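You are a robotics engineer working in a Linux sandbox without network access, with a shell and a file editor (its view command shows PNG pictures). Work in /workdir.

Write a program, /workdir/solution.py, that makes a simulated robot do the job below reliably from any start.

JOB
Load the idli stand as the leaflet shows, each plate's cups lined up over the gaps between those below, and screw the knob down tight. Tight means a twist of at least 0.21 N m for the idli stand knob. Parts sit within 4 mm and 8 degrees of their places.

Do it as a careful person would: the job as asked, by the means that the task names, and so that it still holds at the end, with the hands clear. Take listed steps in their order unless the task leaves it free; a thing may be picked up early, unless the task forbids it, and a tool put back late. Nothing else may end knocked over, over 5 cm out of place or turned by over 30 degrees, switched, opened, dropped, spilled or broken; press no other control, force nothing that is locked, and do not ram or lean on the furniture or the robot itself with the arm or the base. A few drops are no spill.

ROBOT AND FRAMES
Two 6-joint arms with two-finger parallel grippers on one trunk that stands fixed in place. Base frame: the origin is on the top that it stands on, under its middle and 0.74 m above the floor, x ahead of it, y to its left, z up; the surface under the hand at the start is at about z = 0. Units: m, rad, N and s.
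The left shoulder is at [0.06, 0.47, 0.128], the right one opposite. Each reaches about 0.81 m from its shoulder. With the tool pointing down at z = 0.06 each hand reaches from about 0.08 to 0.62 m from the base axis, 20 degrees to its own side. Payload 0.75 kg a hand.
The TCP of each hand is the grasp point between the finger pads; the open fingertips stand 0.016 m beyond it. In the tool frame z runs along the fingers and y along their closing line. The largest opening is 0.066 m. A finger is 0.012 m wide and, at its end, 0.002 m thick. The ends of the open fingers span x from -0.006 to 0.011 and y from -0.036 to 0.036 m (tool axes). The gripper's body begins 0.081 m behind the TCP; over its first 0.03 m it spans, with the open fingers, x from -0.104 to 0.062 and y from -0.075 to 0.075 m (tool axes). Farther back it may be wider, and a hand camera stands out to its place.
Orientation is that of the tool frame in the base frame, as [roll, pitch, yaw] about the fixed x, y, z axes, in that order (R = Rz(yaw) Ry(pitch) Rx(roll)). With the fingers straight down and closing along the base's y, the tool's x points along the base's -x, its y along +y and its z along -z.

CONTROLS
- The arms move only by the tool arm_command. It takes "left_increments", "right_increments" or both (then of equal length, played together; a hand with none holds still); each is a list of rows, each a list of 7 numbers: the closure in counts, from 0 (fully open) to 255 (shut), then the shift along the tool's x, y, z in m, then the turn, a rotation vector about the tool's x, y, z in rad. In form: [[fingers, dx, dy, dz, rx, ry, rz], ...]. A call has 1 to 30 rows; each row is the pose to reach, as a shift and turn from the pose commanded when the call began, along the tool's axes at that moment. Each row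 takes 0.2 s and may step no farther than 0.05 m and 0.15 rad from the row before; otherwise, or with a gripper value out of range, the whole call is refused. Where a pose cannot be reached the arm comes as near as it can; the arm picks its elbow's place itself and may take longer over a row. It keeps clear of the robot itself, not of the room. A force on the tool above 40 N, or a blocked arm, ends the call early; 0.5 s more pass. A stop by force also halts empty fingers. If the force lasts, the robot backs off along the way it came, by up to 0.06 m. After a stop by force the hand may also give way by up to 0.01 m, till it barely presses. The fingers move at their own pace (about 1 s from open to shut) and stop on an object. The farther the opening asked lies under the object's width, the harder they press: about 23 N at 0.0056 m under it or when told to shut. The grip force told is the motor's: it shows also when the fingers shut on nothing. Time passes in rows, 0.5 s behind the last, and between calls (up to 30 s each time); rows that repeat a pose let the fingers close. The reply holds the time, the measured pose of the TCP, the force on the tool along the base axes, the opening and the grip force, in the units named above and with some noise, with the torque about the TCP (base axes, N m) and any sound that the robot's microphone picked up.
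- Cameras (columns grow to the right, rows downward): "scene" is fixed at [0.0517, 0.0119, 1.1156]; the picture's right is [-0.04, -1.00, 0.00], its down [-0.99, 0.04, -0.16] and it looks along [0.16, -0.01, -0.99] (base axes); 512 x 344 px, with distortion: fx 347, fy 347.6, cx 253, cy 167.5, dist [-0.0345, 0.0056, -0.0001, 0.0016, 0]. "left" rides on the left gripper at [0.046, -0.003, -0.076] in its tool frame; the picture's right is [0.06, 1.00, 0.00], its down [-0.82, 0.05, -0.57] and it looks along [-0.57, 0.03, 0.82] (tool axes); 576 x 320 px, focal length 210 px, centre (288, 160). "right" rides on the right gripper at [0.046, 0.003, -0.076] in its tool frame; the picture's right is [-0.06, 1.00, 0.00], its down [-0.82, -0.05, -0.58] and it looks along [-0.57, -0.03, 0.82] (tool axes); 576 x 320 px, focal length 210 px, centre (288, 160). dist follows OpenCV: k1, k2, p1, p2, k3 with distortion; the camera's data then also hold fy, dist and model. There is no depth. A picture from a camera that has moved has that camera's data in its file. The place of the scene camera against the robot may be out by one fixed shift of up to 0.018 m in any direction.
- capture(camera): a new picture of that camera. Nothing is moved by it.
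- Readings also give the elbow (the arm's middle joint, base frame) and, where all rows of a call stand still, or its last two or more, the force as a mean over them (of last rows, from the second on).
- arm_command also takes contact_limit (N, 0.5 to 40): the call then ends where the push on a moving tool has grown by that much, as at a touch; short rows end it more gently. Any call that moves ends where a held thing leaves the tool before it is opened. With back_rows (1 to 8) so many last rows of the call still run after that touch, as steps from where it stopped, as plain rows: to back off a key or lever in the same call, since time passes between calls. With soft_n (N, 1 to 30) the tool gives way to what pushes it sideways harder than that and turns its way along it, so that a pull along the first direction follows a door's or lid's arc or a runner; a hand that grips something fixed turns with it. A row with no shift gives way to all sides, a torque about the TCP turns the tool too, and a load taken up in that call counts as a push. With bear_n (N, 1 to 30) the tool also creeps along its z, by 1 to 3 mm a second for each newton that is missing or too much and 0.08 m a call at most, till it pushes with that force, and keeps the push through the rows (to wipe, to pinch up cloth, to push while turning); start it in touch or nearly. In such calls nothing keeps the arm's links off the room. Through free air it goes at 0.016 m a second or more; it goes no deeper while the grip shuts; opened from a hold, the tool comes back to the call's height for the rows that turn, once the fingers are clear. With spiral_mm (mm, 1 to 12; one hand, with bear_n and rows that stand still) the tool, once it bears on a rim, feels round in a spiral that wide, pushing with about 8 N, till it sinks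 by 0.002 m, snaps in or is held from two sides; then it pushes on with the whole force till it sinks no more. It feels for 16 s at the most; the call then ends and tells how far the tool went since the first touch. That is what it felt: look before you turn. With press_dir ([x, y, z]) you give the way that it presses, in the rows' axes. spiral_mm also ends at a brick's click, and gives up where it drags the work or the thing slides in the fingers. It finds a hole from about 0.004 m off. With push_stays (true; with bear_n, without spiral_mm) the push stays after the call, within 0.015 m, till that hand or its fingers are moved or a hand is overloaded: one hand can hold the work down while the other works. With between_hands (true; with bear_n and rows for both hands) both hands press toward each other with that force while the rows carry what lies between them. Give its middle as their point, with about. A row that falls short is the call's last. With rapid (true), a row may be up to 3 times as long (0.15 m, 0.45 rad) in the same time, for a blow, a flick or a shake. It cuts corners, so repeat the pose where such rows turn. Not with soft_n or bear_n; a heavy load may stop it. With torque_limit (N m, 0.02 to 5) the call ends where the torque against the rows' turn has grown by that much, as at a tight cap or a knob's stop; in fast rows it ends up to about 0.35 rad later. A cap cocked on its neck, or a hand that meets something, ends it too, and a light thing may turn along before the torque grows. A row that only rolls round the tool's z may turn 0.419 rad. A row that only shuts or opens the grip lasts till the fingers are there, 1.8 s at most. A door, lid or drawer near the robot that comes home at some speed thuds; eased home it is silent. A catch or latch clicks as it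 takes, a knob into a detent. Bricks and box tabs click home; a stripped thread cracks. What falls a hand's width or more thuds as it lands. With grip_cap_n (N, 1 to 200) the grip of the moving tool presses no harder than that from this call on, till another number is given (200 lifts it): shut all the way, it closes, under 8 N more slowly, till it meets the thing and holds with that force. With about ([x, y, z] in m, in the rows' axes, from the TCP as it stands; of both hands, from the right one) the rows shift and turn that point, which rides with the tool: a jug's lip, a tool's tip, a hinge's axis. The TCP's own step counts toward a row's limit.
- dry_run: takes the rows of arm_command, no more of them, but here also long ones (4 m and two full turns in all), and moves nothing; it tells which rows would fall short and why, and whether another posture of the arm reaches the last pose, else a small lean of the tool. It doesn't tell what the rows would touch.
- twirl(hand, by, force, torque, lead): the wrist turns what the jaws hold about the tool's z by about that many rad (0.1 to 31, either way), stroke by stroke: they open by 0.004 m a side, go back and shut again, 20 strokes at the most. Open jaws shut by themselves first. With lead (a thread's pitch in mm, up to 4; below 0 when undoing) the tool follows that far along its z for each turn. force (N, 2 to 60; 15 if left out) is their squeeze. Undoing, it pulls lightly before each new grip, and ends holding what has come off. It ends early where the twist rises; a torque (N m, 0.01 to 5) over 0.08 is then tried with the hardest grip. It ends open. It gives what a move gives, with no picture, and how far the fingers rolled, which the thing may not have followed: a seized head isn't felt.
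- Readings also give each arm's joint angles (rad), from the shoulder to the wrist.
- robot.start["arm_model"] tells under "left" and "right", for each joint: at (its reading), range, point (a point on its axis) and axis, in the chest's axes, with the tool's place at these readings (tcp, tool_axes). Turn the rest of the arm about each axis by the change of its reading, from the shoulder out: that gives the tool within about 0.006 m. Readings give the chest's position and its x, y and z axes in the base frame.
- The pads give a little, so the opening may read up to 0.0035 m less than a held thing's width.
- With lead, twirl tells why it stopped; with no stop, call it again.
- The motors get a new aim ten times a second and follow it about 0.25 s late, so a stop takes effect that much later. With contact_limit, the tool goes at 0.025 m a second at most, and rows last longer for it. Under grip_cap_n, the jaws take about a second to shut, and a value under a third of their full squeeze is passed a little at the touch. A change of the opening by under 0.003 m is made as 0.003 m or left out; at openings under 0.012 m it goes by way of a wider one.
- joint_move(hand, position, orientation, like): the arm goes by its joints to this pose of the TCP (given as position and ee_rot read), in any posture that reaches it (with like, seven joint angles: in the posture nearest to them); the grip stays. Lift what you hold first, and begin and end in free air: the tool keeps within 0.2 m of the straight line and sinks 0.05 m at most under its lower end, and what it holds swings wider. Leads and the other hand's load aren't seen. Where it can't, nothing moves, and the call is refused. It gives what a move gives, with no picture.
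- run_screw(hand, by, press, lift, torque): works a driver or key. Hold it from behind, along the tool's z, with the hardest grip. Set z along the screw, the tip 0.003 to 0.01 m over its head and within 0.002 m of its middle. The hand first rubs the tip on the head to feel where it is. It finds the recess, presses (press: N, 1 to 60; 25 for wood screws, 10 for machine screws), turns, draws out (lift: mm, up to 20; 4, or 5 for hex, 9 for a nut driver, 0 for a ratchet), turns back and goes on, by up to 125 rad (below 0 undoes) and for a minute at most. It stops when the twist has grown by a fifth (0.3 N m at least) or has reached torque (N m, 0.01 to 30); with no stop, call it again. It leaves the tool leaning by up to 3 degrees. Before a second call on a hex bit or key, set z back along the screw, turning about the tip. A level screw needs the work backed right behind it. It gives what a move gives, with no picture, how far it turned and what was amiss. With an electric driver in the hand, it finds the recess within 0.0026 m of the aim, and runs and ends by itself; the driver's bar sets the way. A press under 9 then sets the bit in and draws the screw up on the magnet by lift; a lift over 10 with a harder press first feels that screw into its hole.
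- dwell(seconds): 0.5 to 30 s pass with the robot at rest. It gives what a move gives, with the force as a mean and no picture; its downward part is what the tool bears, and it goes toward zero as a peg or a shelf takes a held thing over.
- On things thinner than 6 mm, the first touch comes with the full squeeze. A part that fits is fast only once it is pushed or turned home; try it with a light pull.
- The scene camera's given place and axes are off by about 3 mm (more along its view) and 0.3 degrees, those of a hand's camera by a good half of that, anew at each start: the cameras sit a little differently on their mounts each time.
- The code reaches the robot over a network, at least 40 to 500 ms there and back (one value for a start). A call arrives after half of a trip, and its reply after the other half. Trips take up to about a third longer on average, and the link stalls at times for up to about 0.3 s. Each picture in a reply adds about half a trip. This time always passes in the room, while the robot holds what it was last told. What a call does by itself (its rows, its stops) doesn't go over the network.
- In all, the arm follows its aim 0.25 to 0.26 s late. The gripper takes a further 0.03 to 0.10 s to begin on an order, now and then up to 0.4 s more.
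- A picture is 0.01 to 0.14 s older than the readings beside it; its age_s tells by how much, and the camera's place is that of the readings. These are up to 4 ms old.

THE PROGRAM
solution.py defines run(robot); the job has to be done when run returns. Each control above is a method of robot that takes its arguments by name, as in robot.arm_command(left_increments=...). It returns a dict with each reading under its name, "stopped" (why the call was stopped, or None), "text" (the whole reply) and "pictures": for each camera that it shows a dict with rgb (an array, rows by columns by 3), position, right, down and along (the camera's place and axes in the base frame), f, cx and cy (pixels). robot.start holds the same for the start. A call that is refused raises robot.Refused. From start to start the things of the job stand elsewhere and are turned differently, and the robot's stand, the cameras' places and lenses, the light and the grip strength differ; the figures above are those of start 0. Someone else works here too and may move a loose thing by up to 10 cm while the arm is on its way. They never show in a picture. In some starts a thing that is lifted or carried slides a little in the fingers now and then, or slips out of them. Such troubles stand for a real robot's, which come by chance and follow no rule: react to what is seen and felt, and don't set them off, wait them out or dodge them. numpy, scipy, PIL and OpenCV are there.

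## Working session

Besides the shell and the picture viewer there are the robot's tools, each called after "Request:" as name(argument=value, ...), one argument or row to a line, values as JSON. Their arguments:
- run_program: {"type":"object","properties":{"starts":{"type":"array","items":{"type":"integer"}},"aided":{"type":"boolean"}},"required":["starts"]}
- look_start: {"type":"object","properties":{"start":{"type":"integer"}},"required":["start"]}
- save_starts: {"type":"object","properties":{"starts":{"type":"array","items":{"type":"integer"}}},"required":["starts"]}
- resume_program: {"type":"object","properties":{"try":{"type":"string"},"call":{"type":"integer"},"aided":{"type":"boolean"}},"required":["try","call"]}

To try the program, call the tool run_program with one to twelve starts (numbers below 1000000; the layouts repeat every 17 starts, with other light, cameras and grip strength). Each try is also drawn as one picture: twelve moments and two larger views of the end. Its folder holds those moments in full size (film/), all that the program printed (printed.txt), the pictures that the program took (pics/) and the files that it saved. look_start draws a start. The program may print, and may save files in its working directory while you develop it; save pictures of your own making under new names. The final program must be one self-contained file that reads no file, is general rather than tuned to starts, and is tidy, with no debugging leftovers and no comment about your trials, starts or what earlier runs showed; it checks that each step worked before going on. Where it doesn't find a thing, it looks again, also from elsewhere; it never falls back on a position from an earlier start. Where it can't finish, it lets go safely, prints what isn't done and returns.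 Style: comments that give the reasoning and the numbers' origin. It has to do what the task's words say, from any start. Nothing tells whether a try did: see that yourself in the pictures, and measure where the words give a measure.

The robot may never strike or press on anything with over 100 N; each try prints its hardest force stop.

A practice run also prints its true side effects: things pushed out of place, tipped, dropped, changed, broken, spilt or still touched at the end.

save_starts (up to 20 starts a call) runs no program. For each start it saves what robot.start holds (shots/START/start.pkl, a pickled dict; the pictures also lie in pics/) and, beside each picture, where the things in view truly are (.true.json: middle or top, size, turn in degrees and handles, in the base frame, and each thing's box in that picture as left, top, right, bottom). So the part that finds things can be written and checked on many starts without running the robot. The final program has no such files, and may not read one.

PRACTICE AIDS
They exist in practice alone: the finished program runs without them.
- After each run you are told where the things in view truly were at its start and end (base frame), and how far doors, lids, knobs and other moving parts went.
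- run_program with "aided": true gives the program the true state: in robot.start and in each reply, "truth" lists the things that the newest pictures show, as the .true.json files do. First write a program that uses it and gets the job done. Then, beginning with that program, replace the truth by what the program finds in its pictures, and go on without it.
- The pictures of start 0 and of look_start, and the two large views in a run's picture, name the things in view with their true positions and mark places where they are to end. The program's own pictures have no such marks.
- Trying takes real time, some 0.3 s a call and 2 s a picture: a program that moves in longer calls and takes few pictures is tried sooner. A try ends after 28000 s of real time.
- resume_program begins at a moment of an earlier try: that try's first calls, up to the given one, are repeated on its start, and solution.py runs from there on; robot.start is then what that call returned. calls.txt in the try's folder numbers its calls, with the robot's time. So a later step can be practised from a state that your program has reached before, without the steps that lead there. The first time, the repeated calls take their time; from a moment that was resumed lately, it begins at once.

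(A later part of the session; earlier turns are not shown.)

```bash
cd /workdir && cat src/c_arm.py src/d_find.py
```

```text
# ----------------------------------------------------------------- the arms
class Mishap(Exception):
    """A step did not work out. The job takes a fresh look and goes on from what it finds."""


class Arm:
    """Moves one hand to true poses. Commands and readings are in the motors' terms; the world translates."""

    FULL_OPENING = 0.066
    # How far a command must lead each joint, going up and going down in angle, before
    # friction lets it follow (rad). Gravity makes the two unequal. The values are on
    # the low side, so as not to overshoot; every small step corrects them.
    LEAD = {1: np.array([1, -3, -1, 3, 2, 3]) * 1e-3, -1: np.array([-1.5, -34, -12, -4, -7, -4]) * 1e-3}
    SLACK = np.array([0.8, 2.5, 4, 6, 6, 6]) * 1e-3          # a joint is not reversed for less: it jitters as much
    MORE_LEAD = np.array([5, 28, 14, 14, 10, 12]) * 1e-3     # the most that friction adds to that in any posture
    STIFFNESS = {1: 160, 2: 350}                             # of shoulder and elbow, N m a radian

    def __init__(self, robot, side, world):
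        self.robot, self.side, self.world, self.chain = robot, side, world, world.chains[side]
        self.reply = robot.start
        self.opening = self.FULL_OPENING
        self.lead, self.way = dict(self.LEAD), np.ones(6)
        self.held = None     # the thing in the fingers
        self.grip = None     # and its pose in the camera's frame
        self.aim = self.read
        self.regain()

    @property
    def read(self):
        return read_pose(self.reply, self.side)

    @property
    def width(self):
        return self.reply[self.side + "_width"]

    @property
    def twist(self):
        """The torque against a clockwise turn of an upright hand, with the wrist's own friction in it."""
        return -self.read[:3, 2] @ self.reply[self.side + "_ft_torque"]

    @property
    def rolled(self):
        """The last joint's commanded angle."""
        return self.chain.joints(self.aim)[5]

    @property
    def load(self):
        return float(bool(self.held) and self.held.kind in ("plate", "stand"))

    @property
    def tool(self):
        return self.world.true(self.side, self.read, self.load)[0]

    @property
    def camera(self):
        return self.world.true(self.side, self.read, self.load)[1]

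    @property
    def part(self):
        """The true pose of the held thing."""
        return self.camera @ self.grip

    def holding(self, part):
        """The tool pose that gives the held thing this pose."""
        return part @ inverse(self.part) @ self.tool

    def to_read(self, tool):
        """The reading at which the tool truly has this pose."""
        read = tool
        for _ in range(4):
            read = read @ inverse(self.world.true(self.side, read, self.load)[0]) @ tool
        return read

    def regain(self):
        """Rows count from the commanded pose, which is unknown after a stop. An absolute move sets it anew."""
        self.aim = self.read
        try:
            self.reply = self.robot.joint_move(hand=self.side, position=self.reply[self.side + "_position"],
                                               orientation=self.reply[self.side + "_ee_rot"],
                                               like=self.reply[self.side + "_joint angles"])
        except self.robot.Refused:
            pass     # then the reading is the best guess, good to about a centimetre

    def play(self, poses):
        counts = int(round(255 * (1 - self.opening / self.FULL_OPENING)))
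        for first in range(0, len(poses), 30):
            steps = [inverse(self.aim) @ pose for pose in poses[first:first + 30]]
            rows = [[counts, *map(float, step[:3, 3]), *map(float, turn_vector(step[:3, :3]))] for step in steps]
            self.reply = self.robot.arm_command(**{self.side + "_increments": rows})
            self.aim = squared_up(self.aim @ steps[-1])
            # Friction leaves the tool up to 3 cm off its command; more means that it has fallen short.
            short = "out of reach" in self.reply["text"] or np.linalg.norm((self.read - self.aim)[:3, 3]) > 0.05
            if self.reply["stopped"] or short:
                reason = self.reply["stopped"] or "it fell short"
                self.regain()
                raise Mishap(f"the {self.side} arm stopped: {reason}")

    def fingers(self, opening):
        self.opening = opening
        self.play([self.aim] * 3)

    def roll(self, angle, pace=0.21):
        """Turns the last joint alone, by `pace` a row."""
        # In calls of under half a turn, beyond which a rotation vector would be ambiguous.
        calls = int(abs(angle) / 2.6) + 1
        count = int(abs(angle) / calls / pace) + 1
        for _ in range(calls):
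            rows = [self.aim @ spin(2, angle * share) for share in np.arange(1, count + 1) / count / calls]
            self.play(rows + rows[-1:] * 2)

    def press(self, newtons):
        """Adds this much downward push. Done joint by joint, since a lower pose would also push sideways."""
        angles = self.chain.joints(self.aim)
        links = self.chain.links(angles)
        for j, stiffness in self.STIFFNESS.items():
            angles[j] += newtons * np.linalg.norm((links[6] - links[j])[:2, 3]) / stiffness
        self.play(self.path(self.aim, self.chain.links(angles)[6]))

    def fits(self, kind):
        """Whether the shut fingers stand as wide as such a part. The pads give by up to 3.5 mm."""
        return -5.5 * MM < self.width - GRIP_WIDTH[kind] < 4 * MM

    def path(self, start, goal, polar=False):
        """Rows from one pose to another: straight, or swung round the shoulder so as to keep clear of it."""
        hub, ends = frame(self.chain.shoulder), []
        for pose in (start, goal):
            bearing = polar * np.arctan2(*(pose - hub)[1::-1, 3])
            local = spin(2, -bearing) @ inverse(hub) @ pose
            # The heading is taken the way round that passes the arm's own direction, not the wrist's stop.
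            heading = polar * heading_of(local)
            ends.append((bearing, heading, local[:3, 3], turn(-UP * heading) @ local[:3, :3]))
        (bearing, heading, first, axes), (last_bearing, last_heading, last, last_axes) = ends
        swing, veer, tip = last_bearing - bearing, last_heading - heading, turn_vector(last_axes @ axes.T)
        length = np.hypot(np.linalg.norm(last - first), swing * max(first[0], last[0]))
        # Rows may be 0.05 m and 0.15 rad long, of which the friction's lead takes up to a third.
        # The ends are eased, which makes the middle rows 1.57 times the mean.
        count = int(1.57 * max(length / 0.028, np.hypot(np.linalg.norm(tip), swing + veer) / 0.1)) + 1
        return [hub @ spin(2, bearing + share * swing)
                @ frame(first + share * (last - first), turn(UP * (heading + share * veer)) @ turn(share * tip) @ axes)
                for share in (1 - np.cos(np.pi * np.arange(1, count + 1) / count)) / 2]

    def follow(self, poses):
        """Goes through read poses, each joint commanded past its goal by the lag that friction gives it."""
        at, rows = self.chain.joints(self.read), [self.aim]
        for pose in poses:
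            want = self.chain.joints(pose)
            self.way = np.where(wrap(want - at) * self.way < -self.SLACK, -self.way, self.way)
            at = np.where(wrap(want - at) * self.way > 0, want, at)
            row = self.chain.links(want + np.where(self.way > 0, self.lead[1], self.lead[-1]))[6]
            step = inverse(rows[-1]) @ row
            fits = np.linalg.norm(step[:3, 3]) < 0.048 and np.linalg.norm(turn_vector(step[:3, :3])) < 0.145
            rows += [row] if fits else self.path(rows[-1], row)
        self.play(rows[1:] + rows[-1:] * 2)     # two rows at rest let the arm catch up

    def move(self, *tools, polar=False):
        """Goes through true tool poses in free air, to within some millimetres."""
        poses = [self.read]
        for tool in tools:
            poses += self.path(poses[-1], self.to_read(tool), polar)
        self.lead = dict(self.LEAD)
        self.follow(poses[1:])

    def rise(self):
        if aloft(self.tool)[2, 3] > self.tool[2, 3] + 0.01:
            self.move(aloft(self.tool))

    def step(self, tool):
        """A short move that also learns the friction here, and so ends within about a millimetre."""
        goal = self.to_read(tool)
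        want = self.chain.joints(goal)
        need = wrap(want - self.chain.joints(self.read))
        self.follow(self.path(self.read, goal))
        left = wrap(want - self.chain.joints(self.read))
        for sign, usual in self.LEAD.items():
            # Half of what is left over is learnt, the rest being jitter. The bound keeps the lead
            # from winding up against something that blocks the tool.
            lead = self.lead[sign] + 0.5 * left * (self.way == sign) * (need * sign > 0)
            self.lead[sign] = usual + np.clip(lead - usual, -self.MORE_LEAD, self.MORE_LEAD)

    def settle(self, tool, across=0.8 * MM, along=1.2 * MM, tries=8):
        """Steps until the tool is this near its goal sideways and in height. Tells whether it got there."""
        for _ in range(tries):
            self.step(tool)
            miss = (self.tool - tool)[:3, 3]
            if np.hypot(*miss[:2]) < across and abs(miss[2]) < along:
                return True
        return False

    def look(self):
        picture = self.robot.capture(camera=self.side)["pictures"][self.side]
        view = View(picture, self.side, self.chain, self.width, self.load)
        if self.held:
            kind = self.held.kind
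            view.blinds.append((self.grip @ frame(UP * SHEET), RADIUS[kind] + 3 * MM) if kind == "plate" else
                               (frame(carry(self.grip, UP * HEIGHT[kind] / 2)), RADIUS[kind] + 6 * MM))
        return view


# ------------------------------------------------------------ finding things
LIKELY = 0.38     # a part scores 0.4 to 0.7 in `likeness`; print and reflections stay under 0.35


class Chart:
    """A picture redrawn as seen from straight above, on a grid that covers what the hands can reach."""

    PITCH = 1.5 * MM
    X, Y = np.meshgrid(np.arange(-0.06, 0.64, PITCH), np.arange(-0.72, 0.72, PITCH))
    # The circles by which a part is found: its height, then each one's radius and whether it is brighter inside.
    RINGS = {"plate": (SHEET, [(CUP_RADIUS, 1)]),
             "stand": (FOOT, [(RADIUS["stand"], 1)]),
             "knob": (20 * MM, [(15.5 * MM, 1)]),
             "collar": (HEIGHT["collar"], [(RADIUS["collar"], 0.65), (BORE + CHAMFER / 2, -0.35)]),
             "spacer": (HEIGHT["spacer"], [(RADIUS["spacer"], 0.6), (BORE + CHAMFER / 2, -0.4)])}

    def __init__(self, view, camera, height, image):
        ground = np.dstack([self.X, self.Y, np.full_like(self.X, height)]).astype(np.float32)
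        points = carry(inverse(camera).astype(np.float32), ground)
        self.image = sample(image, view.project(points))
        # Lower than about 35 degrees over the table, a spacer's bore no longer shows.
        steep = np.hypot(self.X - camera[0, 3], self.Y - camera[1, 3]) < 1.45 * (camera[2, 3] - height)
        self.valid = (view.sees(points) & steep).astype(np.float32)

    @classmethod
    def place(cls, index):
        return np.array([cls.X.flat[index], cls.Y.flat[index], 0.0])

    @classmethod
    def within(cls, place, radius):
        return np.hypot(cls.X - place[0], cls.Y - place[1]) < radius

    def rings(self, rings):
        """At each cell: how strongly the rings about it are edges of the right sign, and how much of them is seen."""
        slopes = np.dstack([cv2.Sobel(self.image, -1, *order) for order in ((1, 0), (0, 1))]) / 8
        # An edge counts by its direction once it is clear of the grain: the steel is dim from one side, glaring from another.
        slopes *= (self.valid / (np.linalg.norm(slopes, axis=2) + 0.015))[..., None]
        half = int(max(radius for radius, _ in rings) / self.PITCH) + 4
        offsets = np.dstack(np.meshgrid(*[np.arange(-half, half + 1.0)] * 2))
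        span = np.linalg.norm(offsets, axis=2)
        bands = [np.exp(-0.5 * ((span - radius / self.PITCH) / 0.9) ** 2) for radius, _ in rings]
        kernel = sum(weight * band / band.sum() for band, (_, weight) in zip(bands, rings))
        score = sum(cv2.filter2D(slopes[..., k], -1, -kernel * offsets[..., k] / np.maximum(span, 1)) for k in (0, 1))
        return score, cv2.filter2D(self.valid, -1, abs(kernel))


def likeness(world, views, kind, z):
    """How much each cell looks like the middle of such a part standing at height z (0 to about 0.7), and its yaw."""
    height, rings = Chart.RINGS[kind]
    charts = (Chart(view, world.camera(view), z + height, view.red if kind == "knob" else view.gray) for view in views)
    score, seen = sum(np.array(chart.rings(rings)) for chart in charts)
    if kind != "plate":
        return score / (seen + 0.5), np.zeros_like(score)
    # Four cups in a square. Before the camera is calibrated each may be some millimetres off.
    score, yaws = cv2.dilate(score, np.ones((3, 3), np.uint8)), np.arange(0, 90, 5) * DEG
    totals = []
    for yaw in yaws:
        cups = np.round(unit(yaw + np.arange(4) * QUARTER)[:, 1::-1] * CUP_RING / Chart.PITCH).astype(int)
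        found, shown = (sum(np.roll(layer, cup, (0, 1)) for cup in cups) for layer in (score, seen))
        totals.append(found / np.maximum(shown + 0.5, 3.5))
    return np.max(totals, axis=0), yaws[np.argmax(totals, axis=0)]


def posture(world, views, kind, place, tilts):
    """Score (0 to 1), tilt, yaw and place of the pose near `place` in which such a part's outline meets most edges."""
    ticks = np.arange(-7.5, 8, 1.5) * MM
    shifts = np.stack(np.meshgrid(ticks, ticks, 0), -1).reshape(-1, 3)
    cameras = [(view, inverse(world.camera(view))) for view in views]
    # A finger's edge would pass for the part's, so only the views count that show its surroundings too.
    around = place + 0.02 * unit(np.arange(8) * 45 * DEG)
    cameras = [(view, from_world) for view, from_world in cameras
               if view.sees(carry(from_world, around)).all() and np.linalg.norm(carry(from_world, place)) < 0.55]
    trial, options = Thing(kind, None), []
    for trial.tilt in tilts:
        for yaw in np.arange(24 if 0 < trial.tilt < np.pi else 1) * 15 * DEG:
            pose = frame(place, turn(UP * yaw)) @ resting(kind, trial.tilt)
            scores = np.zeros(len(shifts))
            for view, from_world in cameras:
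                contour = Contour(view, trial, from_world @ pose)
                if len(contour.rows):
                    pixels, normals, _ = contour.lay(np.zeros(6))
                    moved = view.project(carry(from_world, place + shifts)) - view.project(carry(from_world, place))
                    scores += np.tanh(contour.steps(pixels + moved[:, None], normals, 0.8) / 0.2).mean(axis=1)
            options.append((scores.max() / (len(cameras) + 0.5), trial.tilt, yaw, place + shifts[scores.argmax()]))
    return max(options, key=lambda option: option[0])


def leaflet_distance(world, views):
    """Each cell's distance from the leaflet's foot: from what no view shows as bare table and is no part."""
    least = np.full(Chart.X.shape, np.inf)
    for view in views:
        chart = Chart(view, world.camera(view), 0.0, view.gray)
        table = np.percentile(chart.image[chart.valid > 0], 35)     # most of any view is the dark table
        least = np.minimum(least, np.where(chart.valid > 0, cv2.blur(chart.image, (5, 5)) / table, np.inf))
    bright = np.isfinite(least) & (least > 1.35)
    for thing in world.things:
        bright[Chart.within(world.place(thing), RADIUS[thing.kind] + 0.02)] = False
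    bright = cv2.morphologyEx(bright.astype(np.uint8), cv2.MORPH_OPEN, np.ones((9, 9), np.uint8))
    outside, inside = (cv2.distanceTransform(mask, cv2.DIST_L2, 5) for mask in (1 - bright, bright))
    return Chart.PITCH * (outside - inside)
```

```bash
cd /workdir && sed -n 1,50p src/b_see.py; cat src/e_plan.py src/f_scene.py
```

```text
# ----------------------------------------------------------------- pictures
# Corners of one finger in the tool frame: x, distance outward from its pad, z.
FINGER = np.array([[-4.5, 0, 16.5], [8, 0, 16.5], [-4.5, 3, 16.5], [8, 3, 16.5], [29, 0, -50], [27, 16, -45],
                   [-18, 0, -66], [-18, 25, -66], [36, 0, -66], [36, 25, -60]]) * MM


class View:
    """One picture of a hand camera, with the pose that the motors read for it."""

    def __init__(self, picture, side, chain, width, load):
        self.side, self.load = side, load
        self.read = camera_pose(picture) @ inverse(chain.mount)
        self.focal = picture["f"]
        self.centre = np.array([picture["cx"], picture["cy"]]) - 0.5
        # The square root evens out the grain between dark and bright areas.
        self.colour = cv2.GaussianBlur(np.sqrt(picture["rgb"].astype(np.float32) / 255), (0, 0), 0.6)
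        self.gray = self.colour.mean(axis=2)
        self.red = 2 * (self.colour[..., 0] - self.colour[..., 1])
        self.free = np.zeros(self.gray.shape, np.uint8)
        self.free[3:-3, 3:-3] = 1
        for sign in (-1, 1):
            corners = (FINGER + [0, width / 2, 0]) * [1, sign, 1]
            pixels = self.project(carry(inverse(chain.mount), corners)).astype(np.int32)
            cv2.fillConvexPoly(self.free, cv2.convexHull(pixels), 0)
        self.free = cv2.erode(self.free, np.ones((7, 7), np.uint8))
        self.blinds = []     # discs that hide what is behind them: (pose in the camera's frame, radius)

    def project(self, points):
        pixels = points[..., :2] / np.maximum(points[..., 2:], 5 * MM) * self.focal + self.centre
        return np.clip(pixels, -1e4, 1e4)

    def sees(self, points):
        pixels = self.project(points)
        seen = (points[..., 2] > 0.02) & (sample(self.free, pixels, cv2.INTER_NEAREST) > 0)
        for disc, radius in self.blinds:
            middle, normal = disc[:3, 3], disc[:3, 2]
            share = (middle @ normal) / (points @ normal + 1e-9)
            inside = np.linalg.norm(points * share[..., None] - middle, axis=-1) < radius
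            seen &= ~(inside & (share > 0) & (share < 1) & (abs((points - middle) @ normal) > 6 * MM))
        return seen


def sample(image, pixels, how=cv2.INTER_LINEAR):
    grid = pixels.astype(np.float32).reshape(-1, pixels.shape[-2], 2)
    return cv2.remap(image, grid, None, how).reshape(pixels.shape[:-1] + image.shape[2:])


def outline(thing, eye, focal):


# ----------------------------------------------------------------- planning
ORDER = ("spacer", "plate") * 4 + ("collar", "knob")     # as the leaflet shows
# Height of each part's frame on the loaded stand. The lowest spacer rests on a boss;
# a plate's hub begins 12 mm above the bottom of its cups.
HUB_FROM, BOSS = 12 * MM, 12 * MM
SEATS = BOSS + np.cumsum([0] + [HEIGHT[below] - HUB_FROM * (above == "plate") for below, above in zip(ORDER, ORDER[1:])])
# Leaning by 32 degrees, the hand's body passes the rod and its camera still clears a plate's rim.
# At 46 degrees it reaches things close beside the plates, and the camera just clears the table.
# Leaning the other way by 38 degrees, its housing does.
LEAN, FAR_LEAN, BACK_LEAN = 32 * DEG, 46 * DEG, -38 * DEG
GRIP_WIDTH = {"spacer": 19 * MM, "plate": 20 * MM, "collar": 28.4 * MM, "knob": 32 * MM, "stand": 8 * MM}
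# The fingers take a plate's hub, the top of the rod, and the knob well above the collar that it will meet.
GRIP_FROM = {"plate": SHEET, "stand": SEATS[8], "knob": 4 * MM}
PLAY = 14 * MM          # by so much the fingers stand wider than the part that they go round
CRUISE = 0.225          # TCP height at which a plate clears the rod even when the arm sags by 2 cm

Way = namedtuple("Way", "merit arm heading lean")     # a way to put a hand round a thing


def grasp(kind, place, heading, lean):
    """The tool pose that holds a part standing at `place`, with 2.5 mm of air under the fingers."""
    axes = attitude(heading, lean)
    # The fingertip's lowest corner goes on the part's axis; an upright hand's own axis does, so as to turn it.
    tip = np.array([7.5 if lean > 0 else -4.5 if lean < 0 else 0, 0, 16]) * MM
    return frame(place + UP * (GRIP_FROM.get(kind, 0) + 2.5 * MM) - axes @ tip, axes)


def aloft(tool):
    # An upright hand has less reach at that height, and has only the knob to carry or to clear.
    height = CRUISE - 0.015 * (tool[2, 2] < -0.97)
    return shifted(tool, UP * max(height - tool[2, 3], 0))


def drawn_back(tool, distance):
    return shifted(tool, -distance * unit(heading_of(tool)))


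def box(*spans):
    ticks = [np.linspace(low, high, int((high - low) / 15) + 2) for low, high in spans]
    return np.stack(np.meshgrid(*ticks), -1).reshape(-1, 3) * MM


# Points throughout the hand in the tool frame, from the stated spans and from pictures of it.
HOUSING = box((-104, -64), (-25, 25), (-140, -96))
PALM = np.array([[0, -25, -80], [0, 25, -80]]) * MM
BODY = np.vstack([box((-35, 25), (-75, 75), (-120, -81)),       # the fingers' rail
                  box((35, 62), (-15, 15), (-95, -70)),         # the camera, with the housing opposite it
                  box((-35, 35), (-35, 35), (-240, -120)),      # motor and wrist
                  HOUSING])
BLADE = np.vstack([box((-4.5 - 0.17 * back, 8 + 0.32 * back), (0, 3 + 0.25 * back), (16 - back, 16 - back))
                   for back in range(0, 81, 8)])
HAND = {kind: np.vstack([BODY] + [(BLADE + [0, (width + PLAY) / 2, 0]) * [1, sign, 1] for sign in (-1, 1)])
        for kind, width in GRIP_WIDTH.items()}


def ease(chain, tool):
    """1 where the arm takes this pose with room to spare, 0 at a joint's limit or a singular posture."""
    _, slope, elbow, roll, bend, hand = chain.joints(tool)
    # The robot keeps the palm 0.175 m from the shoulder's axis, as dry runs show.
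    palm = np.linalg.norm((carry(tool, PALM) - chain.shoulder)[:, :2], axis=1).min()
    return min(1.0, (elbow - 0.2) / 0.6, (2.85 - elbow) / 0.3, (1.35 - slope) / 0.2, (bend - 0.25) / 0.25,
               (2.1 - bend) / 0.15, (2.3 - abs(roll)) / 0.5, (2.9 - abs(hand)) / 0.4, (palm - 0.175) / 0.025)


class Room:
    """What the hands must keep clear of: upright columns, and the leaflet."""

    def __init__(self, world, leaflet, loose, stand=None, level=0):
        """`loose` lie on the table, and the stand bears the first `level` parts."""
        self.leaflet = leaflet
        # Columns are x, y, radius and height. First the mast between the arms, which leans back from a round foot.
        columns = [(0, 0, 0.053, 0.075), (0, 0, 0.035, 0.11), (0, 0, 0.022, 0.16), (-0.02, 0, 0.025, 0.26),
                   (-0.06, 0, 0.035, 1.0)]
        for chain in world.chains.values():
            columns += [(*chain.shoulder[:2], 0.085, 0.09), (*chain.shoulder[:2], 0.07, 0.19)]
        for thing in loose:
            x, y, z = world.place(thing)
            columns += ([(x, y, RADIUS["plate"], z + SHEET), (x, y, HUB_RADIUS, z + HEIGHT["plate"])]
                        if thing.kind == "plate" else [(x, y, RADIUS[thing.kind], z + HEIGHT[thing.kind])])
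        if stand:
            x, y, _ = world.place(stand)
            columns += [(x, y, THREAD_RADIUS, HEIGHT["stand"]), (x, y, RADIUS["stand"], FOOT)]
            columns += [(x, y, RADIUS["plate"], SEATS[k] + SHEET) for k in range(level) if ORDER[k] == "plate"]
        self.columns = np.array(columns)

    def gaps(self, points):
        """Each point's level distance from each column, and from the leaflet."""
        cells = (points[None, :, :2] - Chart.place(0)[:2]) / Chart.PITCH
        cells = np.clip(cells, 0, np.array(Chart.X.shape[::-1]) - 1)
        # The leaflet leans back by half its height; a little less is assumed.
        return (np.linalg.norm(points[:, None, :2] - self.columns[:, :2], axis=2) - self.columns[:, 2],
                sample(self.leaflet, cells)[0] + 0.4 * points[:, 2])

    def free_radius(self, places):
        columns, leaflet = self.gaps(places)
        return np.minimum(columns.min(axis=1), leaflet)

    def clearance(self, points):
        columns, leaflet = self.gaps(points)
        return min(np.maximum(columns, points[:, 2:] - self.columns[:, 3]).min(), leaflet.min())

    def merit(self, chain, tool, kind):
        """Above 0 if the hand can come straight down to this pose with its fingers round such a part; 1 at best."""
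        merit = min(ease(chain, tool), ease(chain, aloft(tool)))
        if merit > 0:
            # 6 mm for what the hand strays on its way down; beyond 26 mm more room is no gain.
            merit = min(merit, (self.clearance(carry(tool, HAND[kind])) - 6 * MM) / (20 * MM))
        # Among equals, the posture with the wrist least turned.
        return merit - 0.02 * abs(chain.joints(tool)[5])


# ------------------------------------------------------------- what is where
class Scene:
    """Finds the things with the hand cameras and keeps track of them."""

    # Where a hand looks from: x, y toward its own side, z, heading toward its own side, lean (m, degrees).
    # The second round is for what the first has not shown.
    ROUNDS = ([(0.20, 0.42, 0.30, -20, 0), (0.30, 0.42, 0.30, 0, -20), (0.30, 0.20, 0.30, -20, -20),
               (0.20, 0.20, 0.30, -50, 0), (0.15, 0.20, 0.28, -90, -15), (0.25, 0.25, 0.26, -45, 15)],
              [(0.28, 0.52, 0.25, 20, -20), (0.36, 0.30, 0.25, -10, -20), (0.38, 0.14, 0.25, -70, -5),
               (0.24, 0.14, 0.25, -135, -10), (0.12, 0.14, 0.25, -40, -10), (0.14, 0.28, 0.25, -140, -20),
               (0.28, 0.30, 0.25, -170, -10)])
    REST = (0.22, 0.37, 0.27, -75, 5)     # out of the other hand's way, with the stand in view

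    def __init__(self, robot):
        self.world = World({side: Chain(robot.start, side) for side in ("left", "right")})
        self.arms = [Arm(robot, side, self.world) for side in self.world.chains]
        self.parked = []
        self.stand = None
        self.stack = []          # the parts on the rod, from below
        self.leaflet = None      # distance from the leaflet, on the chart's grid
        self.surveyed = False

    def loose(self, kind=None):
        """The parts on the table, those nearest to the stand first."""
        taken = [self.stand] + self.stack + [arm.held for arm in self.arms]
        things = [thing for thing in self.world.things if thing not in taken and kind in (None, thing.kind)]
        return sorted(things, key=lambda thing: self.world.apart(thing, self.rod) if self.stand else 0)

    def plates(self):
        return [thing for thing in self.stack if thing.kind == "plate"]

    @property
    def rod(self):
        return self.world.place(self.stand) * [1, 1, 0]

    @property
    def marker(self):
        """What shows best where the stand is: its top plate, or else its own disc."""
        return ([self.stand] + self.plates())[-1]

    def showing(self):
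        """The stand and what no plate covers on it."""
        if not self.stand or any(arm.held is self.stand for arm in self.arms):
            return []
        return [self.stand] + self.stack[self.stack.index(self.marker) if self.plates() else 0:]

    def room(self, level=None, without=()):
        loose = [thing for thing in self.loose() if thing not in without]
        return Room(self.world, self.leaflet, loose, None if level is None else self.stand, level)

    def view(self, arm):
        view = arm.look()
        from_world = inverse(self.world.camera(view))
        view.blinds += [(from_world @ self.world.pose(thing) @ frame(UP * SHEET), RADIUS[thing.kind] + 3 * MM)
                        for thing in self.stack if thing.kind in ("plate", "knob")]
        return view

    def look(self, arm):
        """Takes a picture and learns from it. Returns it and the things that it confirms."""
        view = self.view(arm)
        seen, missed = self.world.observe(view, self.loose() + self.showing())
        for thing in seen + missed:
            thing.misses = 0 if thing in seen else thing.misses + 1
        return view, seen

    def confirm(self, arm, thing):
        # A second picture, in case the grain spoilt the first.
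        if not any(thing in self.look(arm)[1] for _ in range(2)):
            raise Mishap(f"the {thing.kind} is not where it was seen")

    def watch_stand(self, arm):
        """Has the resting hand make sure that the stand has stayed; a held plate hides it from `arm`."""
        other, = (other for other in self.arms if other is not arm)
        trial = copy.copy(self.world)     # from that far off it can tell a move, but not refine the place
        trial.cov = trial.cov.copy()
        trial.loosen([self.marker], [4 * MM, 4 * MM, 0, 0.05])
        _, missed = trial.observe(self.view(other), [self.marker])
        if missed or trial.apart(self.marker, self.world.place(self.marker)) > 6 * MM:
            raise Mishap("the stand is not where it was seen")

    def go_to_outlook(self, arm, outlook):
        x, y, z, heading, lean = outlook
        sign = np.sign(arm.chain.shoulder[1])
        arm.opening = Arm.FULL_OPENING
        arm.move(frame([x, sign * y, z], attitude(sign * heading * DEG, lean * DEG)), polar=True)

    def hand_over(self, arm=None):
        """Gives the table to this arm: any other goes to its rest."""
        for other in self.arms:
            if other is not arm and other not in self.parked:
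                other.rise()
                self.go_to_outlook(other, self.REST)
        self.parked = [other for other in self.arms if other is not arm]

    def lacking(self):
        return [kind for kind in RADIUS if len(self.world.all(kind)) < max(ORDER.count(kind), 1)]

    def survey(self):
        """Forgets the loose parts and finds them afresh."""
        world, views, sightings = self.world, [], 0
        world.things = [thing for thing in world.things if thing not in self.loose()]
        self.hand_over()
        for outlooks in self.ROUNDS:
            for arm in self.arms:
                self.hand_over(arm)
                for outlook in outlooks:
                    self.go_to_outlook(arm, outlook)
                    view, seen = self.look(arm)
                    views.append(view)
                    sightings += self.marker in seen
                    # Plates are found at once: they calibrate the arm for the pictures to come.
                    self.find("plate", views[-1:])
            if self.stand and (sightings < 3 or self.marker.misses > 1):
                self.find_stand_again(views)
            for kind in ("plate", "stand", "knob", "collar", "spacer"):
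                self.find(kind, views)
            if not self.lacking():
                break
        if not self.stand:
            raise Mishap("the stand was not found")
        if self.leaflet is None:
            self.leaflet = leaflet_distance(world, views)
        self.surveyed = True

    def find(self, kind, views):
        world = self.world
        if kind not in self.lacking():
            return
        score, yaw = likeness(world, views, kind, 0.0)
        for thing in world.things:
            score[Chart.within(world.place(thing), 0.8 * (RADIUS[thing.kind] + RADIUS[kind]))] = 0
        while kind in self.lacking() and score.max() > LIKELY:
            cell = score.argmax()
            score[Chart.within(Chart.place(cell), 1.6 * RADIUS[kind])] = 0
            spread = [0.02, 0.02, 0.1 * MM, 0.08] if kind == "plate" else [3 * MM, 3 * MM, 0.1 * MM, 0.0]
            thing = world.add(kind, [*Chart.place(cell), yaw.flat[cell]], spread)
            if not sum(len(world.observe(view, [thing])[0]) for view in views):
                world.things.remove(thing)
            elif kind == "stand":
                self.stand = thing

    def find_stand_again(self, views):
        world, marker = self.world, self.marker
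        score, yaw = likeness(world, views, marker.kind, world.place(marker)[2])
        score[~Chart.within(self.rod, 0.13)] = 0     # nobody moves it by more than 10 cm
        cell = score.argmax()
        if score.max() < LIKELY:
            raise Mishap("the stand was not found again")
        self.stand_moved(Chart.place(cell) - self.rod, yaw.flat[cell] - world.yaw(marker))
        for view in views:
            view.blinds = []
            world.observe(view, [marker])

    def stand_moved(self, shift, turned=0.0):
        for thing in [self.stand] + self.stack:
            self.world.mean[thing.index:thing.index + 4] += [*shift[:2], 0, turned]
        self.world.loosen([self.stand] + self.stack, [3 * MM, 3 * MM, 0, 0.05])
```

```bash
cd /workdir && cat src/g_job.py
```

```text
# ------------------------------------------------------------------ the job
class Job(Scene):
    ROOMY, FAIR, NARROW = 0.7, 0.5, 0.3     # grades of merit
    # Farther than this from the shoulder, an upright hand over the rod has the arm nearly straight.
    KNOB_REACH = 0.505
    # Offsets tried if a bore misses the rod. The chamfers take up 2.3 mm, so these leave no gap.
    SEARCH = [np.zeros(3), *(2.5 * MM * unit(np.arange(6) * 60 * DEG)), *(5 * MM * unit(np.arange(10) * 36 * DEG))]
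    ROLL = 2.4     # the knob is turned between this and its negative; the wrist's stops are at 3.05
    # The stand alone slips round at under 0.2 N m. This push adds half as much again, and the pads still hold it.
    PRESS = 7.0
    # 0.21 N m is asked for. The fingers and the stand give way at about 0.33.
    TWIST, LEAST_TWIST, WRIST_FRICTION = 0.26, 0.24, 0.035

    def __init__(self, robot):
        super().__init__(robot)
        self.tight = False
        self.bearing = False     # whether the knob has been felt to bear on the collar
        self.barred = []         # tool poses at which a grasp has failed

    # ---- choosing
    def gap_yaw(self, level):
        """The yaw that puts a plate's cups over the gaps below. The lowest plate is set square to the robot."""
        return self.world.yaw(self.stack[level - 2]) + QUARTER / 2 if level > 1 else 0.0

    def best_seat(self, arm, level, grip):
        """Merit and axes of the best way to hold a part on its seat, given its pose in the tool frame."""
        room, kind = self.room(), ORDER[level]
        yaws = self.gap_yaw(level) + np.arange(4) * QUARTER if kind == "plate" else np.arange(24) * 15 * DEG
        seats = [frame(self.rod + UP * SEATS[level], turn(UP * yaw)) for yaw in yaws]
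        return max(((room.merit(arm.chain, seat @ inverse(grip), kind), seat[:3, :3]) for seat in seats),
                   key=lambda option: option[0])

    def best_way(self, thing, pose, room, leans=(LEAN,), arms=None, level=None):
        """The best way to put a hand round a thing at `pose`; with `level`, such that it can go on to that seat."""
        ways = []
        for arm in arms or self.arms:
            for lean in leans:
                onward = 1.0 if level is None else None
                for k in range(48):
                    # A plate's hub is narrowest 22.5 degrees from the cups. Held otherwise, it may turn in the fingers.
                    heading = yaw_of(pose) + (k + 3) * 7.5 * DEG
                    tool = grasp(thing.kind, pose[:3, 3], heading, lean)
                    merit = room.merit(arm.chain, tool, thing.kind) - any(alike(tool, other) for other in self.barred)
                    if merit > 0:
                        if onward is None or thing.kind == "plate" and level is not None:
                            onward = self.best_seat(arm, level, inverse(tool) @ pose)[0]
                        merit = 0.9 * min(merit, onward) + 0.1 * min(max(merit, onward), 2 * min(merit, onward))
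                        merit *= 0.6 if thing.kind == "plate" and k % 6 else 1.0
                    ways.append(Way(merit, arm, heading, lean))
        return max(ways, key=lambda way: way.merit)

    def turns(self):
        """The loose parts with their levels, in order. Those nearest to the stand go first, while there is room."""
        waiting = {kind: self.loose(kind) for kind in ORDER}
        return [(waiting[kind].pop(0), level) for level, kind in enumerate(ORDER)
                if level >= len(self.stack) and waiting[kind]]

    def way_to_seat(self, thing, level, pose=None):
        """The best way to take a part when its turn has come."""
        room = self.room(level, [thing] + [other for other, earlier in self.turns() if earlier < level])
        pose = self.world.pose(thing) if pose is None else pose
        return self.best_way(thing, pose, room, [LEAN * (thing.kind != "knob")], level=level)

    def free_spot(self, thing, level, arm, lean):
        """The nearest free spot where this hand can leave the thing, and from where it can be taken in its turn."""
        room, place = self.room(len(self.stack), [thing]), self.world.place(thing)
        spots = np.array([[x, y, 0] for x in np.arange(0.09, 0.43, 0.03) for y in np.arange(-0.36, 0.37, 0.03)])
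        spots = spots[(room.free_radius(spots) > RADIUS[thing.kind] + 0.025)
                      & (np.linalg.norm(spots - self.rod, axis=1) > 0.19)]
        for spot in spots[np.argsort(np.linalg.norm(spots - place, axis=1))]:
            way = self.best_way(thing, frame(spot), room, [lean], [arm])
            if way.merit > self.ROOMY and self.way_to_seat(thing, level, frame(spot)).merit > self.FAIR:
                return spot, way.heading
        return None

    def knob_reach(self, places):
        return np.min([np.linalg.norm((places - arm.chain.shoulder)[..., :2], axis=-1) for arm in self.arms], axis=0)

    def spot_for_stand(self):
        """Where the stand had best be for screwing the knob on: within 36 mm of its place, unless that won't do."""
        shifts = np.arange(0, 0.14, 4 * MM)[:, None, None] * unit(np.arange(36) * 10 * DEG)
        spots = self.rod + shifts.reshape(-1, 3)
        moved, reach = np.linalg.norm(spots - self.rod, axis=1), self.knob_reach(spots) - self.KNOB_REACH
        cost = np.maximum(reach, 0) + 10 * np.maximum(reach - 0.018, 0) + 0.1 * moved + 2 * np.maximum(moved - 0.036, 0)
        blocked = self.room().free_radius(spots) < RADIUS["plate" if self.plates() else "stand"] + 8 * MM
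        for thing in self.loose():
            # A plate on the stand must not reach far over one on the table, and the hand needs room at a small part.
            apart = np.linalg.norm(spots - self.world.place(thing), axis=1)
            blocked |= apart < 0.16 * (thing.kind == "plate")
            cost += 0.4 * np.maximum(0.11 - apart, 0)
        return spots[np.argmin(cost + (blocked & (moved > 0)))]

    # ---- handling
    def close_on(self, thing, way):
        world, arm, kind = self.world, way.arm, thing.kind

        def above(rise):
            return grasp(kind, world.place(thing) + UP * rise, way.heading, way.lean)

        self.hand_over(arm)
        self.barred.append(above(0))     # unless it succeeds
        arm.opening = Arm.FULL_OPENING
        arm.move(aloft(above(0)), polar=True)
        arm.move(above(0.045))
        self.confirm(arm, thing)
        arm.opening = GRIP_WIDTH[kind] + PLAY
        arm.settle(above(0.022), 2 * MM, 3 * MM)
        arm.step(above(0.012))
        self.confirm(arm, thing)
        arm.step(above(0.006))
        arm.step(above(0.0025))
        if not arm.settle(above(0), 1.2 * MM):
            raise Mishap(f"the fingers did not get round the {kind}")
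        arm.fingers(0.0)
        if not arm.fits(kind):
            raise Mishap(f"the fingers did not close on the {kind}")
        self.barred.pop()

    def take(self, thing, way):
        self.close_on(thing, way)
        way.arm.held, way.arm.grip = thing, inverse(way.arm.camera) @ self.world.pose(thing)

    def lift(self, arm):
        tool = shifted(arm.tool, UP * 0.012)
        arm.step(tool)
        # It must rise clear of the plates on the stand.
        away = (arm.part[:3, 3] - self.rod) * [1, 1, 0]
        need = (RADIUS["plate"] + RADIUS[arm.held.kind] + 0.025) * bool(self.plates())
        tool = shifted(tool, away * max(need / np.linalg.norm(away) - 1, 0) + UP * 0.02)
        arm.move(tool)
        self.check_grip(arm)
        arm.rise()

    def check_grip(self, arm):
        """Makes sure that the part is still held, and finds how it lies in the fingers now."""
        if not arm.fits(arm.held.kind):
            raise Mishap(f"the {arm.held.kind} is no longer in the fingers")
        view, _ = self.look(arm)
        support, grip = refit(view, arm.held, arm.grip, inverse(arm.camera) @ arm.tool)
        if support < 0.35:     # a held part shows 0.5 to 0.9 of its outline
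            raise Mishap(f"the {arm.held.kind} does not lie as it should in the fingers")
        arm.grip = grip

    def let_go(self, arm):
        """Opens the fingers and raises them just over the thing."""
        kind, arm.held = arm.held.kind, None
        arm.fingers(GRIP_WIDTH[kind] + PLAY)
        arm.move(shifted(arm.tool, UP * 0.025))
        arm.fingers(Arm.FULL_OPENING)

    def lower(self, arm, spot, heading):
        """Stands the held thing on the table, level however it lies in the fingers."""
        def at(height):
            turned = heading - heading_of(arm.holding(frame()))
            return arm.holding(frame(spot + UP * height, turn(UP * turned)))

        if arm.held is not self.stand:
            arm.move(aloft(at(0)), polar=True)
            arm.move(at(0.03))
            self.check_grip(arm)
            arm.step(at(0.015))
        for height in (8 * MM, 3 * MM):
            arm.step(at(height))
        arm.settle(at(0), 3 * MM, tries=3)

    def set_down(self, arm, spot, heading):
        thing = arm.held
        self.lower(arm, spot, heading)
        self.world.put(thing, [*arm.part[:2, 3], 0, yaw_of(arm.part)], [2 * MM, 2 * MM, 0.1 * MM, 0.05])
        self.let_go(arm)
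        self.confirm(arm, thing)
        arm.rise()

    def move_aside(self, thing, level, least):
        """Takes a small part to where the hand will get at it, by a way with more merit than `least`, if any."""
        room, pose = self.room(len(self.stack), [thing]), self.world.pose(thing)
        ways = [self.best_way(thing, pose, room, [LEAN, FAR_LEAN, BACK_LEAN], [arm]) for arm in self.arms]
        for way in sorted(ways, key=lambda way: -way.merit):
            goal = way.merit > least and self.free_spot(thing, level, way.arm, way.lean)
            if goal:
                self.take(thing, way)
                self.lift(way.arm)
                self.set_down(way.arm, *goal)
                return True
        return False

    def shift_stand(self, spot):
        way = self.best_way(self.stand, frame(self.rod), self.room())
        arm = way.arm
        self.take(self.stand, way)
        arm.step(shifted(arm.tool, UP * 8 * MM))
        self.lower(arm, spot, way.heading)
        self.stand_moved(arm.part[:3, 3] - self.rod)
        self.let_go(arm)
        self.inspect(arm, self.marker)

    def inspect(self, arm, thing):
        """From a hand that is over the stand: looks, backs off and looks again. The thing must show."""
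        seen = self.look(arm)[1]
        arm.rise()
        arm.move(drawn_back(arm.tool, 0.08))
        if thing not in seen + self.look(arm)[1]:
            raise Mishap(f"the {thing.kind} is not seen on the stand")

    def sink(self, arm, poses, slack=1.5 * MM):
        """Goes down through the poses, unless the hand stalls more than `slack` over one. Tells whether it got there."""
        for pose in poses:
            left = [np.inf] * 3
            while left[-1] > slack:
                if left[-1] > left[-3] - 0.5 * MM:     # two steps have gained nothing
                    return False
                arm.step(pose)
                left.append((arm.tool - pose)[2, 3])
        return True

    def on_rod(self, arm):
        """A function that gives the tool pose for the held part at a height on the rod, turned as it is to end."""
        merit, axes = self.best_seat(arm, len(self.stack), inverse(arm.tool) @ arm.part)
        if merit <= 0:
            raise Mishap(f"the {arm.held.kind} has slid too far in the fingers")
        return lambda height: arm.holding(frame(self.rod + UP * height, axes))

    def thread(self, arm):
        """Brings the held part's bore onto the rod. Returns `on_rod`'s function, with the offset that did it."""
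        kind, centred, aside = arm.held.kind, self.on_rod(arm), self.SEARCH[0]
        over = HEIGHT["stand"] - HUB_FROM * (kind == "plate")     # where the bore meets the rod's tip

        def at(height):
            return shifted(centred(height), aside)

        arm.move(drawn_back(aloft(at(over + 16 * MM)), 0.11), polar=True)
        self.check_grip(arm)
        self.watch_stand(arm)
        arm.move(aloft(at(over + 16 * MM)))
        arm.step(at(over + 14 * MM))
        for aside in self.SEARCH:
            self.check_grip(arm)
            arm.step(at(over + 9 * MM))
            arm.step(at(over + 5 * MM))
            self.check_grip(arm)
            arm.settle(at(over + 3 * MM), along=1.5 * MM)
            depths = (0, 2 * MM, COUNTERBORE - MM) if kind == "knob" else (0, 3 * MM, 7 * MM)
            if self.sink(arm, [at(over - depth) for depth in depths]):
                arm.held.mounted = True
                return at
            arm.move(at(over + 12 * MM))
        raise Mishap(f"the {kind} did not find the rod")

    def seat(self, arm, at):
        """Guides a threaded part down to its seat and leaves it there."""
        thing, level = arm.held, len(self.stack)
        # At the lowest seat the hand's housing would meet the rod's tip, so that spacer drops the last bit.
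        housing = carry(at(SEATS[level]), HOUSING)
        end = SEATS[level] + max(HEIGHT["stand"] - housing[:, 2].min(), 0.5 * MM)
        for _ in range(4):
            heights = np.arange(arm.part[2, 3] - 8 * MM, end + 7 * MM, -14 * MM)
            self.sink(arm, (at(height) for height in (*heights, end + 4 * MM)), 3 * MM)
            # If the hand was stopped, the part may have slid in the fingers and be down already.
            self.check_grip(arm)
            if arm.part[2, 3] < end + 7 * MM:
                break
        else:
            raise Mishap(f"the {thing.kind} did not go down the rod")
        self.sink(arm, [at(end + 2 * MM), at(end)])     # what is left of that, it slides by itself
        self.stacked(thing, yaw_of(arm.part))
        self.let_go(arm)
        self.inspect(arm, thing)

    def stacked(self, thing, yaw):
        height = HEIGHT["stand"] - COUNTERBORE if thing.kind == "knob" else SEATS[len(self.stack)]
        self.world.loosen([self.stand] + self.stack, [1.5 * MM, 1.5 * MM, 0, 0.01])
        self.world.put(thing, [*self.rod[:2], height, yaw], [0.4 * MM, 0.4 * MM, 0.7 * MM, 0.04], self.stand)
        ([self.stand] + self.stack)[-1].covered = self.stand.covered = height + HEIGHT[thing.kind]
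        self.stack.append(thing)
        thing.mounted = True

    def turn_plate(self):
        """Lifts the top plate just off its seat and puts it back with its cups over the gaps."""
        plate = self.stack.pop()
        way = self.best_way(plate, self.world.pose(plate), self.room(without=[plate]), level=len(self.stack))
        self.stack.append(plate)
        self.take(plate, way)
        self.stack.pop()
        way.arm.step(shifted(way.arm.tool, UP * 5 * MM))
        self.seat(way.arm, self.on_rod(way.arm))

    def sight_rod(self, arm):
        """Looks at the stand from the posture in which the hand will come with a plate that hides it."""
        self.hand_over(arm)
        heading = np.arctan2(*(self.rod - arm.chain.shoulder)[1::-1])
        arm.move(drawn_back(aloft(grasp("spacer", self.rod, heading, LEAN)), 0.08), polar=True)
        self.confirm(arm, self.marker)

    # ---- the knob
    def follow_stand(self, arm):
        """Turning the knob walks the stand by a millimetre or two. Returns the angle that it has turned clockwise."""
        yaw = self.world.yaw(self.marker)
        self.world.loosen([self.stand] + self.stack, [2 * MM, 2 * MM, 0, 0.05])
        self.world.loosen(self.stack[-1:], [0, 0, 0.5 * MM, 0])
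        self.confirm(arm, self.marker)
        return yaw - self.world.yaw(self.marker)

    def stroke(self, arm):
        """Turns the gripped knob as far as the wrist goes or till it resists, and lets go. Returns the twist felt."""
        twists = [0.0, 0.0]
        arm.press(self.PRESS)
        while arm.rolled < self.ROLL - 0.05 and np.mean(twists[-2:]) < self.TWIST:
            # Once the knob bears on the collar, its twist grows by 0.04 N m in a tenth of a radian.
            self.bearing |= min(twists[-2:]) > 0.11
            bearing = self.bearing or twists[-1] > 0.08
            arm.roll(min(0.1 if bearing else 0.4, self.ROLL - arm.rolled))
            twists.append(arm.twist - self.WRIST_FRICTION)
            # More turning is no use once the stand goes round too or the knob works out of the fingers.
            if not arm.fits("knob") or bearing and self.follow_stand(arm) > 2.5 * DEG:
                break
        arm.press(-self.PRESS)
        arm.fingers(GRIP_WIDTH["knob"] + 1.3 * PLAY)
        self.follow_stand(arm)
        return np.convolve(twists, [0.5, 0.5]).max()     # two readings together, for their noise of 0.02 N m

    def screw_down(self, arm):
        """With the fingers shut on the knob: runs it down stroke by stroke, and tightens it."""
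        knob, world, home = self.stack[-1], self.world, self.rod
        for _ in range(16):     # it takes 8 strokes: the pitch is 1.25 mm
            twist = self.stroke(arm)
            seated = world.place(knob)[2] < SEATS[-1] + 2.5 * MM
            if twist > self.LEAST_TWIST:
                break
            # Back by whole eighths of a turn, at which the knob's flats meet the pads again.
            arm.roll(-np.pi / 4 * int((arm.rolled + self.ROLL) / (np.pi / 4)), 0.4)
            self.confirm(arm, knob)
            # A grip that is off centre walks the stand, so it is put off centre toward where the stand was.
            spot = self.rod + np.clip(0.3 * (home - self.rod), -1.2 * MM, 1.2 * MM)
            tool = grasp("knob", spot + UP * world.place(knob)[2], heading_of(arm.tool), 0.0)
            # The last step goes down, so that the joints' friction takes nothing from the push.
            arm.step(shifted(tool, UP * 3 * MM))
            arm.settle(tool, along=1.5 * MM, tries=4)
            arm.fingers(0.0)
            if not arm.fits("knob"):
                raise Mishap("the fingers did not close on the knob")
        else:
            raise Mishap("the knob did not get tight")
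        if not seated:
            raise Mishap("the knob binds above the collar")
        self.tight = True
        arm.fingers(Arm.FULL_OPENING)
        arm.rise()

    # ---- the whole
    def advance(self):
        """Does the next thing that needs doing."""
        level, world = len(self.stack), self.world
        if not self.surveyed or any(thing.misses > 2 for thing in self.loose()):
            return self.survey()
        if level == len(ORDER):
            way = self.best_way(self.stack[-1], world.pose(self.stack[-1]), self.room(), [0.0])
            self.close_on(self.stack[-1], way)
            return self.screw_down(way.arm)
        if level > 2 and ORDER[level - 1] == "plate":
            # Half the 8 degrees allowed: the rest is for the measurement and the tightening.
            if abs(wrap(world.yaw(self.stack[-1]) - self.gap_yaw(level - 1), QUARTER)) > 4 * DEG:
                return self.turn_plate()
        if level < 9 and self.knob_reach(self.rod) > self.KNOB_REACH + 0.012:
            spot = self.spot_for_stand()
            if np.linalg.norm(spot - self.rod) > 8 * MM:
                return self.shift_stand(spot)
        for thing, its_level in self.turns():
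            merit = 1 if thing.kind == "plate" else self.way_to_seat(thing, its_level).merit
            if merit < self.FAIR and self.move_aside(thing, its_level, max(merit + 0.2, 0)):
                return
        options = [(self.way_to_seat(thing, level), thing) for thing in self.loose(ORDER[level])]
        if not options:
            raise Mishap(f"no {ORDER[level]} was found")
        way, thing = max(options, key=lambda option: min(option[0].merit, self.NARROW))
        if way.merit <= 0:
            raise Mishap(f"no {thing.kind} can be reached")
        arm = way.arm
        if thing.kind == "plate":
            self.sight_rod(arm)
        self.take(thing, way)
        self.lift(arm)
        at = self.thread(arm)
        if thing.kind == "knob":
            self.stacked(thing, 0.0)
            arm.held = None
            return self.screw_down(arm)
        self.seat(arm, at)

    def recover(self):
        """Empties the hands without harm and gets them clear, so that everything can be looked for again."""
        self.surveyed = False
        for arm in self.arms:
            thing = arm.held
            if thing and thing.mounted:
                self.stacked(thing, yaw_of(arm.part))
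            elif thing and thing is not self.stand and arm.fits(thing.kind):
                arm.rise()
                goal = self.free_spot(thing, len(self.stack), arm, LEAN * (thing.kind != "knob"))
                if goal:
                    self.set_down(arm, *goal)
            arm.held = None
            arm.fingers(max(arm.opening, min(arm.width + PLAY, Arm.FULL_OPENING)))
            arm.rise()

    def work(self):
        setbacks, shaken = 0, False
        while not self.tight and setbacks < 8:
            try:
                if shaken:
                    self.recover()
                    shaken = False
                self.advance()
            except Mishap as mishap:
                print(f"Trying again: {mishap}.")
                setbacks, shaken = setbacks + 1, True
        self.hand_over()
```

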